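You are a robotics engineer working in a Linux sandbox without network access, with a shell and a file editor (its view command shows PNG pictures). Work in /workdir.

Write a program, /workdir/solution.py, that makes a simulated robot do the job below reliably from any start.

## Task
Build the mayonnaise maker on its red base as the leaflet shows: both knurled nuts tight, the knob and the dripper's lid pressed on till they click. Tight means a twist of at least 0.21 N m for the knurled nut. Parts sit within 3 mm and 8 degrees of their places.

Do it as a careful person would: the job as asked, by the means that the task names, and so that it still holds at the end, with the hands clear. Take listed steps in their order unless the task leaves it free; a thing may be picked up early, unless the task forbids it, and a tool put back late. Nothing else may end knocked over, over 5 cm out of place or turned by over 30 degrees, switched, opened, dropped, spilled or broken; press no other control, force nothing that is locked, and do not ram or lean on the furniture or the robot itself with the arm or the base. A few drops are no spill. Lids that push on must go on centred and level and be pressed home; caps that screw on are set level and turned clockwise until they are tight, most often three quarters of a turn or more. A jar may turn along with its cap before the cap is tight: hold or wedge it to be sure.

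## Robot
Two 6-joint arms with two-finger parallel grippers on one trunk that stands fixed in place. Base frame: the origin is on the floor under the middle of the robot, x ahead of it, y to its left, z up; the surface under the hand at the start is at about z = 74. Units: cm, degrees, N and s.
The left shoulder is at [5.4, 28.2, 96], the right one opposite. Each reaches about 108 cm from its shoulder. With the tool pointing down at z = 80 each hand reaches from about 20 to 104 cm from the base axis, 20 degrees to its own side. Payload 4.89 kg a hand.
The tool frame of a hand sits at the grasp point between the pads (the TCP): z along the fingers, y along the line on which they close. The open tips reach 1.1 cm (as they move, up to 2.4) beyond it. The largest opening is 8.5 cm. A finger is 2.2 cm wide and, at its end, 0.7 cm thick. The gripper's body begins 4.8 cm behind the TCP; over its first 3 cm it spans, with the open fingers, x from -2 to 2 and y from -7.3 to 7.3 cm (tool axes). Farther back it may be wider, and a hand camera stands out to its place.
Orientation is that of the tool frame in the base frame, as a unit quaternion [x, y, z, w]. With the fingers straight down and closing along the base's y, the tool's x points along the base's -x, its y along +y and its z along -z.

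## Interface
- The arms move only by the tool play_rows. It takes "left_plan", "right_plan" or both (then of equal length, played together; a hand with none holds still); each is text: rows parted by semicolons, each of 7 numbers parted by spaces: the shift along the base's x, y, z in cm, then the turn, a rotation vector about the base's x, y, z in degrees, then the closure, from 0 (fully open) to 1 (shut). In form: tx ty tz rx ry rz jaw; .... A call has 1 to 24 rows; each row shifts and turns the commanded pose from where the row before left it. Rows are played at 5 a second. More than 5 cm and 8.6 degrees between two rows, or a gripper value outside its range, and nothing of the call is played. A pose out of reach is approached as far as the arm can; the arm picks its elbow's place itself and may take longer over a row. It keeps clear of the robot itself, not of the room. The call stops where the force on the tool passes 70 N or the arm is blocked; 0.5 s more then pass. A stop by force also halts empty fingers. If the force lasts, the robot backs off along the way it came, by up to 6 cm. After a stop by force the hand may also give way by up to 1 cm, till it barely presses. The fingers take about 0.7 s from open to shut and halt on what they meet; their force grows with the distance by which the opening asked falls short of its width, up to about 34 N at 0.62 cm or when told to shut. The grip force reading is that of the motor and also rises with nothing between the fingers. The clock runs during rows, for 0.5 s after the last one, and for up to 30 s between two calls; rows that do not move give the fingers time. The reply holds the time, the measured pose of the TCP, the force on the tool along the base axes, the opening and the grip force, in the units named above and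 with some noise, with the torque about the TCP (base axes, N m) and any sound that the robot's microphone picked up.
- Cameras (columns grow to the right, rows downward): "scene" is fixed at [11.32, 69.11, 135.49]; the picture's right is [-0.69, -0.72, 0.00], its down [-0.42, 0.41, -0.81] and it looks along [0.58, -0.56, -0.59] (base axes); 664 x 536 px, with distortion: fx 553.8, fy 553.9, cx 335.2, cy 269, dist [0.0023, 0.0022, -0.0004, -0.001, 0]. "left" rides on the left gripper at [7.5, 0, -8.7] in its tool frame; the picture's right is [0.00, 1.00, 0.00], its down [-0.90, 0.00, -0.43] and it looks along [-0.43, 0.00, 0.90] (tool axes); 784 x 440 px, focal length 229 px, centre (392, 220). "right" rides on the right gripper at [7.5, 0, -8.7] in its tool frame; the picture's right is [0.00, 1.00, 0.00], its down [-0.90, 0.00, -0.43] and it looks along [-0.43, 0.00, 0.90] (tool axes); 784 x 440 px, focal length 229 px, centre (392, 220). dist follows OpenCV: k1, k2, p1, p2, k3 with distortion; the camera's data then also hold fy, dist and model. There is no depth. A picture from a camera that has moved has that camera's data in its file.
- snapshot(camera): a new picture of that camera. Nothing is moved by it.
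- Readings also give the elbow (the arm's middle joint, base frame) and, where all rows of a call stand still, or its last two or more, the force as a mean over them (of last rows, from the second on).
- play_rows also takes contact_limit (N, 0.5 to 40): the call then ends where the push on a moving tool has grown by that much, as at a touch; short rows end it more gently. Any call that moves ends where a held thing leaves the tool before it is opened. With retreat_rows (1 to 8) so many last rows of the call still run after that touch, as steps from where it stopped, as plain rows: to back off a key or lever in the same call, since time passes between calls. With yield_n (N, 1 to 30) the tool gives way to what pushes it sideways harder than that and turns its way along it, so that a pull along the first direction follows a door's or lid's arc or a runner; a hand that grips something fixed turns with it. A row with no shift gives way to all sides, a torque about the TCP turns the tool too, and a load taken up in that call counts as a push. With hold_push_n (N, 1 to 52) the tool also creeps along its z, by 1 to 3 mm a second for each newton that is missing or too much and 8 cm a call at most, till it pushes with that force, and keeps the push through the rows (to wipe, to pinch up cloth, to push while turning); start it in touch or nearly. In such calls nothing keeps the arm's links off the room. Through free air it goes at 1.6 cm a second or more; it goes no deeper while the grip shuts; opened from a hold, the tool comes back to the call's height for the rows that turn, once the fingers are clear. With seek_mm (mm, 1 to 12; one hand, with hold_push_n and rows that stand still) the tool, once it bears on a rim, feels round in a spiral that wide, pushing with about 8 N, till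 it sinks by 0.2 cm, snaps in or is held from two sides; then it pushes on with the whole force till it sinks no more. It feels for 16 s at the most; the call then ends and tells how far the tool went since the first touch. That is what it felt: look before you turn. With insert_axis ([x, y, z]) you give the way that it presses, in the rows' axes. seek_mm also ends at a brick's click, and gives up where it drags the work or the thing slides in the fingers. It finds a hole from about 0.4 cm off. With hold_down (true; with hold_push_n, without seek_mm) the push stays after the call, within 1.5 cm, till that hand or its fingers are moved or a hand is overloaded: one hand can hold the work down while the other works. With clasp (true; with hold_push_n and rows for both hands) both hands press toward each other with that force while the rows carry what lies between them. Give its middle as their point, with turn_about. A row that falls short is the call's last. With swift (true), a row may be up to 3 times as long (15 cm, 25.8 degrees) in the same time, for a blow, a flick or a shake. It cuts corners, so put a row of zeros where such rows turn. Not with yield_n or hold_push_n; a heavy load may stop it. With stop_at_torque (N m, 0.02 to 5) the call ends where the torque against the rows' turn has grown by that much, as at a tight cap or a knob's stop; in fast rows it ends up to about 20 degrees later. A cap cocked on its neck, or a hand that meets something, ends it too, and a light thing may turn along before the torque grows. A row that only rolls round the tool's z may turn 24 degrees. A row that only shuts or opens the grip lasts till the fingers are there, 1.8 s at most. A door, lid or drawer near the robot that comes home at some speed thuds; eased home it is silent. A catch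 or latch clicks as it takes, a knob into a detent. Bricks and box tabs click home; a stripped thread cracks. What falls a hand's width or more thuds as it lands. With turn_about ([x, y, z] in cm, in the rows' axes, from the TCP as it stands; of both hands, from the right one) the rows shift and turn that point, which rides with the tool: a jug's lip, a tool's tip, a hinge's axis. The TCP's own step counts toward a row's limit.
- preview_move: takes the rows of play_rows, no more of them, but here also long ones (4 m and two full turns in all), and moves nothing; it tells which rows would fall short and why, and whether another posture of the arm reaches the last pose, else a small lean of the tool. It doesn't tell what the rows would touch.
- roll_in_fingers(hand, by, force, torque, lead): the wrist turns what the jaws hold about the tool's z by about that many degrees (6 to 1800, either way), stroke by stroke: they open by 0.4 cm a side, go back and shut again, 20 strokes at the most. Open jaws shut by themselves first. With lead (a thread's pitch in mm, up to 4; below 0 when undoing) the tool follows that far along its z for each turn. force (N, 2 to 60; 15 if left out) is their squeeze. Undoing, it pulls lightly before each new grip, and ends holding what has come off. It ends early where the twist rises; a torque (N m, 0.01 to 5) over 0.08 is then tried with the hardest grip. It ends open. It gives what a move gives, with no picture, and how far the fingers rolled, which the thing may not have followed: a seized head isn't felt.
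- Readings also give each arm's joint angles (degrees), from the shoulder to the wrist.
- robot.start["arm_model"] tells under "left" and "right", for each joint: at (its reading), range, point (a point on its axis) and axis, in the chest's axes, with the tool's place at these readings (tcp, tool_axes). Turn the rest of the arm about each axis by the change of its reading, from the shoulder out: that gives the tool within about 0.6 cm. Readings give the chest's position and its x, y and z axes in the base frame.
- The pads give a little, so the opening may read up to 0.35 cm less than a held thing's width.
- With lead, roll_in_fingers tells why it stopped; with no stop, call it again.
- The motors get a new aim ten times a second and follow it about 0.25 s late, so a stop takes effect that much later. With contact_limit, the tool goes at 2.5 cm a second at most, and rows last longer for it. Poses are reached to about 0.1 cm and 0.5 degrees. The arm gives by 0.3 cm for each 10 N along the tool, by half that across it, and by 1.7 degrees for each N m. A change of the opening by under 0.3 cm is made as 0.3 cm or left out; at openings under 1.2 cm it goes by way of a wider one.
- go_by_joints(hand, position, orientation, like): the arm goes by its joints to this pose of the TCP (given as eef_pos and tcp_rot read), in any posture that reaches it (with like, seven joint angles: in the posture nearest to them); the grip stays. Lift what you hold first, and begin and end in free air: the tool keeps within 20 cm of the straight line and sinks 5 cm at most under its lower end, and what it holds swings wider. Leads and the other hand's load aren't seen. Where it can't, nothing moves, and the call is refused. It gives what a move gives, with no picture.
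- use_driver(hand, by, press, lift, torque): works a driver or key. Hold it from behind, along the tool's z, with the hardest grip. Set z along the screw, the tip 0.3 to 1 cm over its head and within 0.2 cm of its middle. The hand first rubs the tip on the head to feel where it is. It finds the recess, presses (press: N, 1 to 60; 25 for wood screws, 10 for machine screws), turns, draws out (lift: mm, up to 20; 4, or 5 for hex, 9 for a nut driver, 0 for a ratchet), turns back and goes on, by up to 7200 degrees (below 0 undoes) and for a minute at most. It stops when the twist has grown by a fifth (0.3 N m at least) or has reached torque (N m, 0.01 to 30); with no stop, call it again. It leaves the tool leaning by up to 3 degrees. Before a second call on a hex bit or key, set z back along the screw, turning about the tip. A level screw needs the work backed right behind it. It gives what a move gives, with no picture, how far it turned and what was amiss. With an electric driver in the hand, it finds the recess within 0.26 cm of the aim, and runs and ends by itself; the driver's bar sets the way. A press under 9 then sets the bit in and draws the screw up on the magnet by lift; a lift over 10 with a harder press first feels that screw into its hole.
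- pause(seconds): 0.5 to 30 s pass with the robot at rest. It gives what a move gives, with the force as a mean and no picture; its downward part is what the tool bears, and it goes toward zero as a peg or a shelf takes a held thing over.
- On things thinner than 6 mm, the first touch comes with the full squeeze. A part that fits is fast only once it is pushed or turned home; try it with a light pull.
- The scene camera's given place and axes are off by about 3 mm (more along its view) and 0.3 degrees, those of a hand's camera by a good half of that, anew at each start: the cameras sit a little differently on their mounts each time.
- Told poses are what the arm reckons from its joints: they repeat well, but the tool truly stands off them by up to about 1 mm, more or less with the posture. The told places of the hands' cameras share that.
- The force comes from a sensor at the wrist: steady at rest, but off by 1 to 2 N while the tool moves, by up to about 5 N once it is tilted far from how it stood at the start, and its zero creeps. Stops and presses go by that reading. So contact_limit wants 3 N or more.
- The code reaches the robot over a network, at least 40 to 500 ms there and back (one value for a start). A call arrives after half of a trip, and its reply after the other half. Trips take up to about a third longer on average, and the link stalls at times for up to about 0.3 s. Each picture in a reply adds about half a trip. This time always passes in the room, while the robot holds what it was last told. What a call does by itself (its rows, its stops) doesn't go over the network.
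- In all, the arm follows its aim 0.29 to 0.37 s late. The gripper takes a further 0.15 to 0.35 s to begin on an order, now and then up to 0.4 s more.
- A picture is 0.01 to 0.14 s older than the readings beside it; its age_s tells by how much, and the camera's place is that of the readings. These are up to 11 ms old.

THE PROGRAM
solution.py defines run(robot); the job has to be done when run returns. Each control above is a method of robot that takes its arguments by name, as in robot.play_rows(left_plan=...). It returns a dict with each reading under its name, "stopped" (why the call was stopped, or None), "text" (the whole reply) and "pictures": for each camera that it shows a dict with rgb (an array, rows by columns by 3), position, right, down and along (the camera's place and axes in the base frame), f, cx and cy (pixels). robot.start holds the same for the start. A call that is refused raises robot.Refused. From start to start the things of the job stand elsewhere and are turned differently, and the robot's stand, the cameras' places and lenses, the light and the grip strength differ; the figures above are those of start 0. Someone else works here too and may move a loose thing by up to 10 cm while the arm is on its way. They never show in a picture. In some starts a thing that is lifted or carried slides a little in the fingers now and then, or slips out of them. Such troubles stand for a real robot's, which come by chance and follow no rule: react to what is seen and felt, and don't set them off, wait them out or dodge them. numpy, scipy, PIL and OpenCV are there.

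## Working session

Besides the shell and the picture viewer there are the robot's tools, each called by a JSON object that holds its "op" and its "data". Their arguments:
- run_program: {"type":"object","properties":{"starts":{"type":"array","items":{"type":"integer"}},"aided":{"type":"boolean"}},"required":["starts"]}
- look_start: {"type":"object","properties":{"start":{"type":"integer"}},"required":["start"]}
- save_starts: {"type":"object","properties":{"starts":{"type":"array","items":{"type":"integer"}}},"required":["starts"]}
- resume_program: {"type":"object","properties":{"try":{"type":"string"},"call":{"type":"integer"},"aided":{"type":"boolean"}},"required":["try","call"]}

Start 0 reads:
t: 0.0
left_eef_pos: [61.7, 26.3, 102.84]
left_tcp_rot: [0.0, 1.0, 0.0, 0.0]
left_contact_force: [0.0, 0.0, 0.0]
left_wrist_torque: [0.0, 0.0, 0.0]
left_width: 8.52
left_finger_force: 0.0
left_joint angles: [2.4, 11.6, 0.0, 94.1, 105.7, 90.1, 2.3]
left_elbow: [14.5, 40.9, 137.6]
right_eef_pos: [54.87, -24.33, 104.24]
right_tcp_rot: [0.0, 1.0, 0.0, 0.0]
right_contact_force: [0.0, 0.0, 0.0]
right_wrist_torque: [0.0, 0.0, 0.0]
right_width: 8.52
right_finger_force: 0.1
right_joint angles: [4.9, 3.1, 0.0, 101.7, 104.8, 90.0, 4.9]
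right_elbow: [8.18, -41.1, 138.4]
chest position: [-0.01, -0.01, 95.99]
chest axes: [[1.0, 0.0, 0.0], [0.0, 1.0, 0.0], [0.0, 0.0, 1.0]]
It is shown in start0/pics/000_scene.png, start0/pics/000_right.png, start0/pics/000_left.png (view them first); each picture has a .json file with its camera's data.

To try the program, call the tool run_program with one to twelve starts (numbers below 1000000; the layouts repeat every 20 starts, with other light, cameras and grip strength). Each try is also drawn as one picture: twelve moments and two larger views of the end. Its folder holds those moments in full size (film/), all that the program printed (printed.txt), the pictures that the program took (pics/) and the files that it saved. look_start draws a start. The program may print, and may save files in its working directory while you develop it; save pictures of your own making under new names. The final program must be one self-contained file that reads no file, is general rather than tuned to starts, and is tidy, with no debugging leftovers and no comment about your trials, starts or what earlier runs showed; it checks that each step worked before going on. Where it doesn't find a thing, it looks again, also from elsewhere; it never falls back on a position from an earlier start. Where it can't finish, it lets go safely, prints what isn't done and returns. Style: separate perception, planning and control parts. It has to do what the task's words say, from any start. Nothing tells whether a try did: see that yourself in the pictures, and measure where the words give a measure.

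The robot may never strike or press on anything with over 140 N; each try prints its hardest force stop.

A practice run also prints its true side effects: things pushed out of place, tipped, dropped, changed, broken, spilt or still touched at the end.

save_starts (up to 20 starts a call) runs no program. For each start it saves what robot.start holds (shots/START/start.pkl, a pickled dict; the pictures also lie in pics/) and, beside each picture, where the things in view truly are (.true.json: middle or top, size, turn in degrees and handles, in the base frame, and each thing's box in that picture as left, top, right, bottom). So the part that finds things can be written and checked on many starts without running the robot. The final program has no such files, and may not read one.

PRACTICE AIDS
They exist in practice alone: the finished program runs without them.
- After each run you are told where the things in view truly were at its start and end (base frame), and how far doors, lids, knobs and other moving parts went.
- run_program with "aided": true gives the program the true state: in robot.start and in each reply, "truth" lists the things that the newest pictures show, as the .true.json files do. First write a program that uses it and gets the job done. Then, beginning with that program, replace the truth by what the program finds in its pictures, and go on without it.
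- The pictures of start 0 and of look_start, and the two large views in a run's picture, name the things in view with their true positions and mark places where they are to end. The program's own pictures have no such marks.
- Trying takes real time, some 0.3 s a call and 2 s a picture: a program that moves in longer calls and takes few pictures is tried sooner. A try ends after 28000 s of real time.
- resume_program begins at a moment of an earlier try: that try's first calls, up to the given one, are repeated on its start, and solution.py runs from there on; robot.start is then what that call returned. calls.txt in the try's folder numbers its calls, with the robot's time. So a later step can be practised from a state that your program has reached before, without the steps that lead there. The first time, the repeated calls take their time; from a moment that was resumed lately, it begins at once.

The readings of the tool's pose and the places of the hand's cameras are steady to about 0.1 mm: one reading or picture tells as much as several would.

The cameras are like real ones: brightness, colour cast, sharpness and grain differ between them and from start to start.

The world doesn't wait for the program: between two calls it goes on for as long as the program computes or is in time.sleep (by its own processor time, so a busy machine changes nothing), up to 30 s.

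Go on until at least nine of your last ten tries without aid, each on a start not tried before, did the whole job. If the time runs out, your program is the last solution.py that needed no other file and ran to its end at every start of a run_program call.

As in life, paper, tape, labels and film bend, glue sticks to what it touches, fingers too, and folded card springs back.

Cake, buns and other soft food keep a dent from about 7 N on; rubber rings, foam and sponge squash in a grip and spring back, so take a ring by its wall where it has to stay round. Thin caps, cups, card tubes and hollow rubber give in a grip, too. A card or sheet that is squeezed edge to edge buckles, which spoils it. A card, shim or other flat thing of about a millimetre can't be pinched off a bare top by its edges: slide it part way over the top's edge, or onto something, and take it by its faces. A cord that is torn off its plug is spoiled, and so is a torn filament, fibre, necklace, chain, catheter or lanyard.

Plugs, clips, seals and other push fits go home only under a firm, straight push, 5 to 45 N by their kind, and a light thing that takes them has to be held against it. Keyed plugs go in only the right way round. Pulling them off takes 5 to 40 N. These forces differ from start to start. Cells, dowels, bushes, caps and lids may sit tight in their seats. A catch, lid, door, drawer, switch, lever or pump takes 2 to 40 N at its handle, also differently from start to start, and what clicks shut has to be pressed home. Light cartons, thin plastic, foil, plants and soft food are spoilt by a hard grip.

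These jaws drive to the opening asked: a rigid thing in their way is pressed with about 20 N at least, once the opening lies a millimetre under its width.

```bash
cd /workdir; ls -laR . | head -60; cat start0/pics/*.json; nproc; free -g
```

```text
.:
total 16
drwxr-xr-x  4 agent agent 4096 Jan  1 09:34 .
drwxr-xr-x 22 root  root  4096 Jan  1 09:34 ..
drwxr-xr-x  2 agent agent 4096 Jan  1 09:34 pics
drwxr-xr-x  3 agent agent 4096 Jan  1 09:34 start0

./pics:
total 8
drwxr-xr-x 2 agent agent 4096 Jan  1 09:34 .
drwxr-xr-x 4 agent agent 4096 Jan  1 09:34 ..

./start0:
total 12
drwxr-xr-x 3 agent agent 4096 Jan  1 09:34 .
drwxr-xr-x 4 agent agent 4096 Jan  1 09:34 ..
drwxr-xr-x 2 agent agent 4096 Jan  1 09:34 pics

./start0/pics:
total 1380
drwxr-xr-x 2 agent agent   4096 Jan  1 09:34 .
drwxr-xr-x 3 agent agent   4096 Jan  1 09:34 ..
-rw-r--r-- 1 agent agent    191 Jan  1  1970 000_left.json
-rw-r--r-- 1 agent agent 437092 Jan  1  1970 000_left.png
-rw-r--r-- 1 agent agent    193 Jan  1  1970 000_right.json
-rw-r--r-- 1 agent agent 503946 Jan  1  1970 000_right.png
-rw-r--r-- 1 agent agent    272 Jan  1  1970 000_scene.json
-rw-r--r-- 1 agent agent 444387 Jan  1  1970 000_scene.png
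{"position": [54.28, 26.27, 111.41], "right": [-0.0006, 1.0, 0.0014], "down": [0.9025, -0.0, 0.4308], "along": [0.4308, 0.0015, -0.9025], "f": 228.7, "cx": 392.0, "cy": 220.0, "age_s": 0.115}{"position": [47.48, -24.35, 112.94], "right": [-0.0013, 1.0, 0.001], "down": [0.9024, 0.0007, 0.4309], "along": [0.4309, 0.0015, -0.9024], "f": 228.7, "cx": 392.0, "cy": 220.0, "age_s": 0.116}{"position": [11.32, 69.11, 135.49], "right": [-0.6911, -0.7227, 0.0], "down": [-0.425, 0.4064, -0.8088], "along": [0.5846, -0.559, -0.588], "f": 553.8, "cx": 335.2, "cy": 269.0, "fy": 553.9, "dist": [0.0023, 0.0022, -0.0004, -0.001, 0], "model": "radial", "age_s": 0.133}2
               total        used        free      shared  buff/cache   available
Mem:               3           0           3           0           0           3
Swap:              0           0           0
```

View /workdir/start0/pics/000_scene.png

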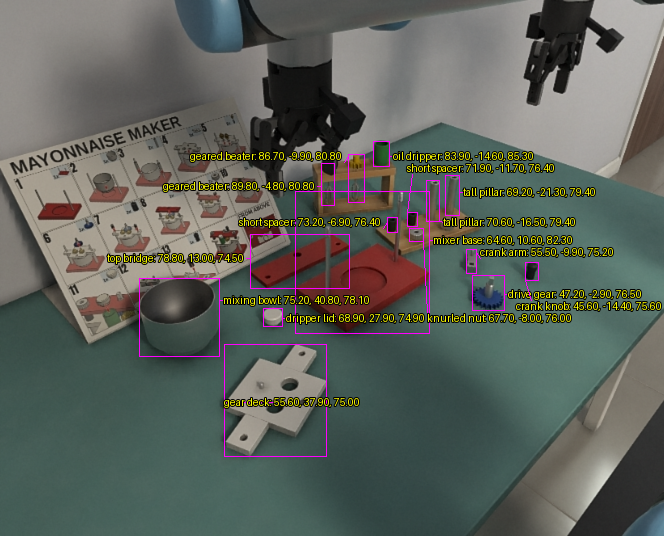

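View /workdir/start0/pics/000_right.png

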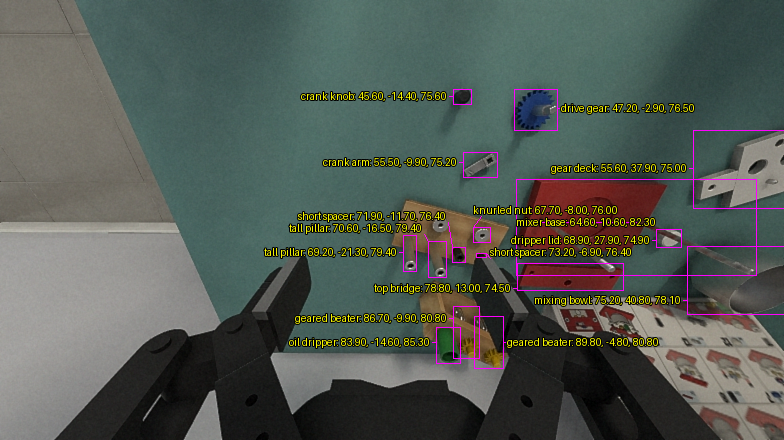

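View /workdir/start0/pics/000_left.png

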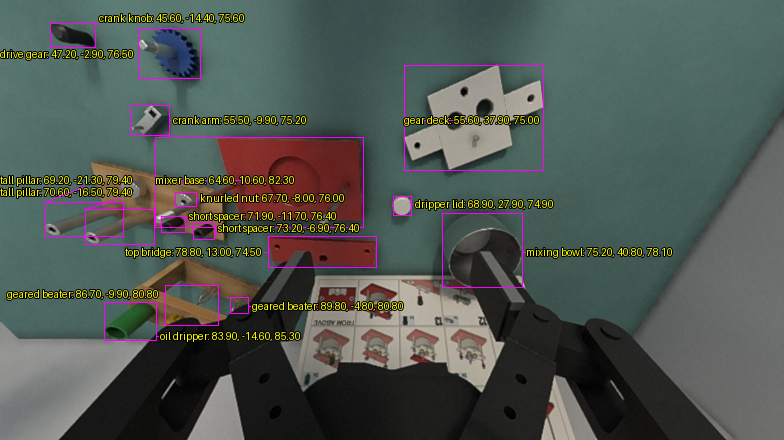

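{"op": "save_starts", "data": {"starts": [0,1,2,3,4,5,6,7,8,9,10,11,12,13,14,15,16,17,18,19]}}

```text
shots/0: start.pkl, pics/000_scene.true.json, pics/000_right.true.json, pics/000_left.true.json
shots/1: start.pkl, pics/000_scene.true.json, pics/000_right.true.json, pics/000_left.true.json
shots/2: start.pkl, pics/000_scene.true.json, pics/000_right.true.json, pics/000_left.true.json
shots/3: start.pkl, pics/000_scene.true.json, pics/000_right.true.json, pics/000_left.true.json
shots/4: start.pkl, pics/000_scene.true.json, pics/000_right.true.json, pics/000_left.true.json
shots/5: start.pkl, pics/000_scene.true.json, pics/000_right.true.json, pics/000_left.true.json
shots/6: start.pkl, pics/000_scene.true.json, pics/000_right.true.json, pics/000_left.true.json
shots/7: start.pkl, pics/000_scene.true.json, pics/000_right.true.json, pics/000_left.true.json
shots/8: start.pkl, pics/000_scene.true.json, pics/000_right.true.json, pics/000_left.true.json
shots/9: start.pkl, pics/000_scene.true.json, pics/000_right.true.json, pics/000_left.true.json
shots/10: start.pkl, pics/000_scene.true.json, pics/000_right.true.json, pics/000_left.true.json
shots/11: start.pkl, pics/000_scene.true.json, pics/000_right.true.json, pics/000_left.true.json
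shots/12: start.pkl, pics/000_scene.true.json, pics/000_right.true.json, pics/000_left.true.json
shots/13: start.pkl, pics/000_scene.true.json, pics/000_right.true.json, pics/000_left.true.json
shots/14: start.pkl, pics/000_scene.true.json, pics/000_right.true.json, pics/000_left.true.json
shots/15: start.pkl, pics/000_scene.true.json, pics/000_right.true.json, pics/000_left.true.json
shots/16: start.pkl, pics/000_scene.true.json, pics/000_right.true.json, pics/000_left.true.json
shots/17: start.pkl, pics/000_scene.true.json, pics/000_right.true.json, pics/000_left.true.json
shots/18: start.pkl, pics/000_scene.true.json, pics/000_right.true.json, pics/000_left.true.json
shots/19: start.pkl, pics/000_scene.true.json, pics/000_right.true.json, pics/000_left.true.json
```

{"op": "look_start", "data": {"start": 1}}

```text
t: 0.0
left_eef_pos: [68.87, 35.27, 101.87]
left_tcp_rot: [0.0, 1.0, 0.0, 0.0]
left_contact_force: [0.0, 0.0, 0.0]
left_wrist_torque: [0.0, 0.0, 0.0]
left_width: 8.51
left_finger_force: 0.0
left_joint angles: [-6.2, 19.1, 0.0, 85.8, 104.9, 90.0, -6.2]
left_elbow: [19.91, 42.81, 136.21]
right_eef_pos: [56.92, -27.79, 105.64]
right_tcp_rot: [0.0, 1.0, 0.0, 0.0]
right_contact_force: [0.0, 0.0, 0.0]
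right_wrist_torque: [0.0, 0.0, 0.0]
right_width: 8.51
right_finger_force: 0.1
right_joint angles: [0.9, 3.9, 0.0, 98.7, 102.6, 90.0, 0.9]
right_elbow: [8.9, -41.3, 138.39]
chest position: [0.0, 0.0, 96.0]
chest axes: [[1.0, 0.0, 0.0], [0.0, 1.0, 0.0], [0.0, 0.0, 1.0]]
pictures: runs/002_start1/pics/000_scene.png, runs/002_start1/pics/000_right.png, runs/002_start1/pics/000_left.png
```

```bash
cd /workdir; ls shots/0 shots/0/pics; cat shots/0/pics/000_scene.true.json; echo; python3 -c "
import pickle
d=pickle.load(open('shots/0/start.pkl','rb'))
for k,v in d.items():
    if k=='pictures':
        for c,p in v.items(): print(c,{a:(b if a!='rgb' else b.shape) for a,b in p.items()})
    else: print(k,v)
"; python3 -V; pip list 2>/dev/null
```

```text
shots/0:
pics
start.pkl

shots/0/pics:
000_left.json
000_left.png
000_left.true.json
000_right.json
000_right.png
000_right.true.json
000_scene.json
000_scene.png
000_scene.true.json
{"time_s": 0.0, "things": [{"name": "mixer base", "centre": [64.6, 10.6, 82.3], "size": [21.0, 13.0, 16.7], "yaw": -91.0, "tilt": 0, "foot_top_z": [74.0, 90.6], "box": [295, 191, 429, 333]}, {"name": "mixing bowl", "centre": [75.2, 40.8, 78.1], "size": [11.2, 11.0, 8.2], "yaw": -82.0, "tilt": 0, "foot_top_z": [74.0, 82.2], "box": [139, 278, 219, 356]}, {"name": "gear deck", "centre": [55.6, 37.9, 75.0], "size": [20.0, 11.2, 2.1], "yaw": -68.0, "tilt": 0, "foot_top_z": [74.0, 76.1], "box": [224, 344, 326, 456]}, {"name": "geared beater", "centre": [89.8, -4.8, 80.8], "size": [3.4, 3.4, 11.2], "yaw": -121.0, "tilt": 0, "foot_top_z": [75.1, 86.4], "box": [321, 163, 334, 205]}, {"name": "geared beater", "centre": [86.7, -9.9, 80.8], "size": [3.4, 3.4, 11.2], "yaw": -121.0, "tilt": 0, "foot_top_z": [75.1, 86.4], "box": [348, 154, 364, 202]}, {"name":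 "drive gear", "centre": [47.2, -2.9, 76.5], "size": [5.4, 5.4, 5.1], "yaw": -61.0, "tilt": 0, "foot_top_z": [74.0, 79.1], "box": [472, 275, 504, 310]}, {"name": "top bridge", "centre": [78.8, 13.0, 74.5], "size": [20.0, 5.4, 1.0], "yaw": -93.0, "tilt": 0, "foot_top_z": [74.0, 75.0], "box": [250, 234, 349, 288]}, {"name": "crank arm", "centre": [55.5, -9.9, 75.2], "size": [5.0, 1.7, 2.4], "yaw": -56.0, "tilt": 0, "foot_top_z": [74.0, 76.4], "box": [466, 249, 476, 273]}, {"name": "oil dripper", "centre": [83.9, -14.6, 85.3], "size": [3.2, 3.2, 6.6], "yaw": -121.0, "tilt": 0, "foot_top_z": [82.0, 88.6], "box": [373, 141, 389, 166]}, {"name": "tall pillar", "centre": [70.6, -16.5, 79.4], "size": [1.8, 1.8, 8.5], "yaw": -105.0, "tilt": 0, "foot_top_z": [75.2, 83.7], "box": [426, 180, 439, 221]}, {"name": "short spacer", "centre": [73.2, -6.9, 76.4], "size": [1.8, 1.8, 2.5], "yaw": -105.0, "tilt": 0, "foot_top_z": [75.2, 77.7], "box": [387, 217, 397, 232]}, {"name": "tall pillar", "centre": [69.2, -21.3, 79.4], "size": [1.8, 1.8, 8.5], "yaw": -105.0, "tilt": 0, "foot_top_z": [75.2, 83.7], "box": [445, 175, 459, 215]}, {"name": "short spacer", "centre": [71.9, -11.7, 76.4], "size": [1.8, 1.8, 2.5], "yaw": -105.0, "tilt": 0, "foot_top_z": [75.2, 77.7], "box": [407, 212, 417, 226]}, {"name": "crank knob", "centre": [45.6, -14.4, 75.6], "size": [1.9, 1.9, 3.2], "yaw": -66.0, "tilt": 0, "foot_top_z": [74.0, 77.2], "box": [525, 262, 538, 280]}, {"name": "dripper lid", "centre": [68.9, 27.9, 74.9], "size": [3.2, 3.2, 1.9], "yaw": -78.0, "tilt": 0, "foot_top_z": [74.0, 75.9], "box": [263, 308, 282, 326]}, {"name": "knurled nut", "centre": [67.7, -8.0, 76.0], "size": [2.8, 2.8, 1.6], "yaw": -105.0, "tilt": 0, "foot_top_z": [75.2, 76.8], "box": [409, 228, 423, 241]}]}
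stopped None
text t: 0.0
left_eef_pos: [61.7, 26.3, 102.84]
left_tcp_rot: [0.0, 1.0, 0.0, 0.0]
left_contact_force: [0.0, 0.0, 0.0]
left_wrist_torque: [0.0, 0.0, 0.0]
left_width: 8.52
left_finger_force: 0.0
left_joint angles: [2.4, 11.6, 0.0, 94.1, 105.7, 90.1, 2.3]
left_elbow: [14.5, 40.9, 137.6]
right_eef_pos: [54.87, -24.33, 104.24]
right_tcp_rot: [0.0, 1.0, 0.0, 0.0]
right_contact_force: [0.0, 0.0, 0.0]
right_wrist_torque: [0.0, 0.0, 0.0]
right_width: 8.52
right_finger_force: 0.1
right_joint angles: [4.9, 3.1, 0.0, 101.7, 104.8, 90.0, 4.9]
right_elbow: [8.18, -41.1, 138.4]
chest position: [-0.01, -0.01, 95.99]
chest axes: [[1.0, 0.0, 0.0], [0.0, 1.0, 0.0], [0.0, 0.0, 1.0]]
t 0.0
left_eef_pos [61.7, 26.3, 102.84]
left_tcp_rot [0.0, 1.0, 0.0, 0.0]
left_contact_force [0.0, 0.0, 0.0]
left_wrist_torque [0.0, 0.0, 0.0]
left_width 8.52
left_finger_force 0.0
left_joint angles [2.4, 11.6, 0.0, 94.1, 105.7, 90.1, 2.3]
left_elbow [14.5, 40.9, 137.6]
right_eef_pos [54.87, -24.33, 104.24]
right_tcp_rot [0.0, 1.0, 0.0, 0.0]
right_contact_force [0.0, 0.0, 0.0]
right_wrist_torque [0.0, 0.0, 0.0]
right_width 8.52
right_finger_force 0.1
right_joint angles [4.9, 3.1, 0.0, 101.7, 104.8, 90.0, 4.9]
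right_elbow [8.18, -41.1, 138.4]
chest position [-0.01, -0.01, 95.99]
chest axes [[1.0, 0.0, 0.0], [0.0, 1.0, 0.0], [0.0, 0.0, 1.0]]
scene {'position': array([ 11.32,  69.11, 135.49]), 'right': array([-0.6911, -0.7227,  0.    ]), 'down': array([-0.425 ,  0.4064, -0.8088]), 'along': array([ 0.5846, -0.559 , -0.588 ]), 'f': 553.8, 'cx': 335.2, 'cy': 269.0, 'fy': 553.9, 'dist': array([ 0.0023,  0.0022, -0.0004, -0.001 ,  0.    ]), 'model': 'radial', 'age_s': 0.133, 'rgb': (536, 664, 3)}
right {'position': array([ 47.48, -24.35, 112.94]), 'right': array([-0.0013,  1.    ,  0.001 ]), 'down': array([9.024e-01, 7.000e-04, 4.309e-01]), 'along': array([ 0.4309,  0.0015, -0.9024]), 'f': 228.7, 'cx': 392.0, 'cy': 220.0, 'age_s': 0.116, 'rgb': (440, 784, 3)}
left {'position': array([ 54.28,  26.27, 111.41]), 'right': array([-6.0e-04,  1.0e+00,  1.4e-03]), 'down': array([ 0.9025, -0.    ,  0.4308]), 'along': array([ 0.4308,  0.0015, -0.9025]), 'f': 228.7, 'cx': 392.0, 'cy': 220.0, 'age_s': 0.115, 'rgb': (440, 784, 3)}
arm_model {'left': {'at': [2.38, 11.6, 0.0, 94.08, 105.7, 90.05, 2.33], 'range': [[-170.0, 170.0], [-95.0, 112.0], [0.0, 0.0], [2.0, 164.0], [-66.0, 273.0], [-170.0, 170.0], [-175.0, 175.0]], 'point': [[6.0, 42.0, 0.0], [5.43, 28.21, 0.0], [5.43, 28.21, 0.0], [14.51, 40.95, 41.63], [52.22, 39.38, 31.03], [51.69, 26.69, 31.03], [61.69, 26.29, 21.04]], 'axis': [[0.0, 0.0, -1.0], [0.0414, 0.9991, 0.0], [0.0, 0.0, 0.0], [0.0414, 0.9991, 0.0], [-0.0414, -0.9991, 0.0], [0.9991, -0.0414, 0.0004], [-0.0004, -0.0009, 1.0]], 'slides': [False, False, False, False, False, False, False], 'tcp': [61.69, 26.3, 6.83], 'tool_axes': [[-1.0, 0.0007, -0.0004], [0.0007, 1.0, 0.0009], [0.0004, 0.0009, -1.0]]}, 'right': {'at': [4.92, 3.09, 0.0, 101.68, 104.8, 89.99, 4.92], 'range': [[-170.0,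 170.0], [-95.0, 112.0], [0.0, 0.0], [2.0, 164.0], [-66.0, 273.0], [-170.0, 170.0], [-175.0, 175.0]], 'point': [[6.0, -42.0, 0.0], [4.82, -28.25, 0.0], [4.82, -28.25, 0.0], [8.22, -41.11, 42.44], [45.99, -37.86, 32.45], [44.9, -25.2, 32.45], [54.87, -24.34, 22.45]], 'axis': [[0.0, 0.0, 1.0], [-0.0858, 0.9963, 0.0], [0.0, 0.0, 0.0], [-0.0858, 0.9963, 0.0], [0.0858, -0.9963, 0.0], [-0.9963, -0.0858, -0.0006], [0.0006, 0.0003, -1.0]], 'slides': [False, False, False, False, False, False, False], 'tcp': [54.87, -24.34, 8.25], 'tool_axes': [[-1.0, -0.0001, -0.0006], [-0.0001, 1.0, 0.0003], [0.0006, 0.0003, -1.0]]}}
Python 3.13.15
```

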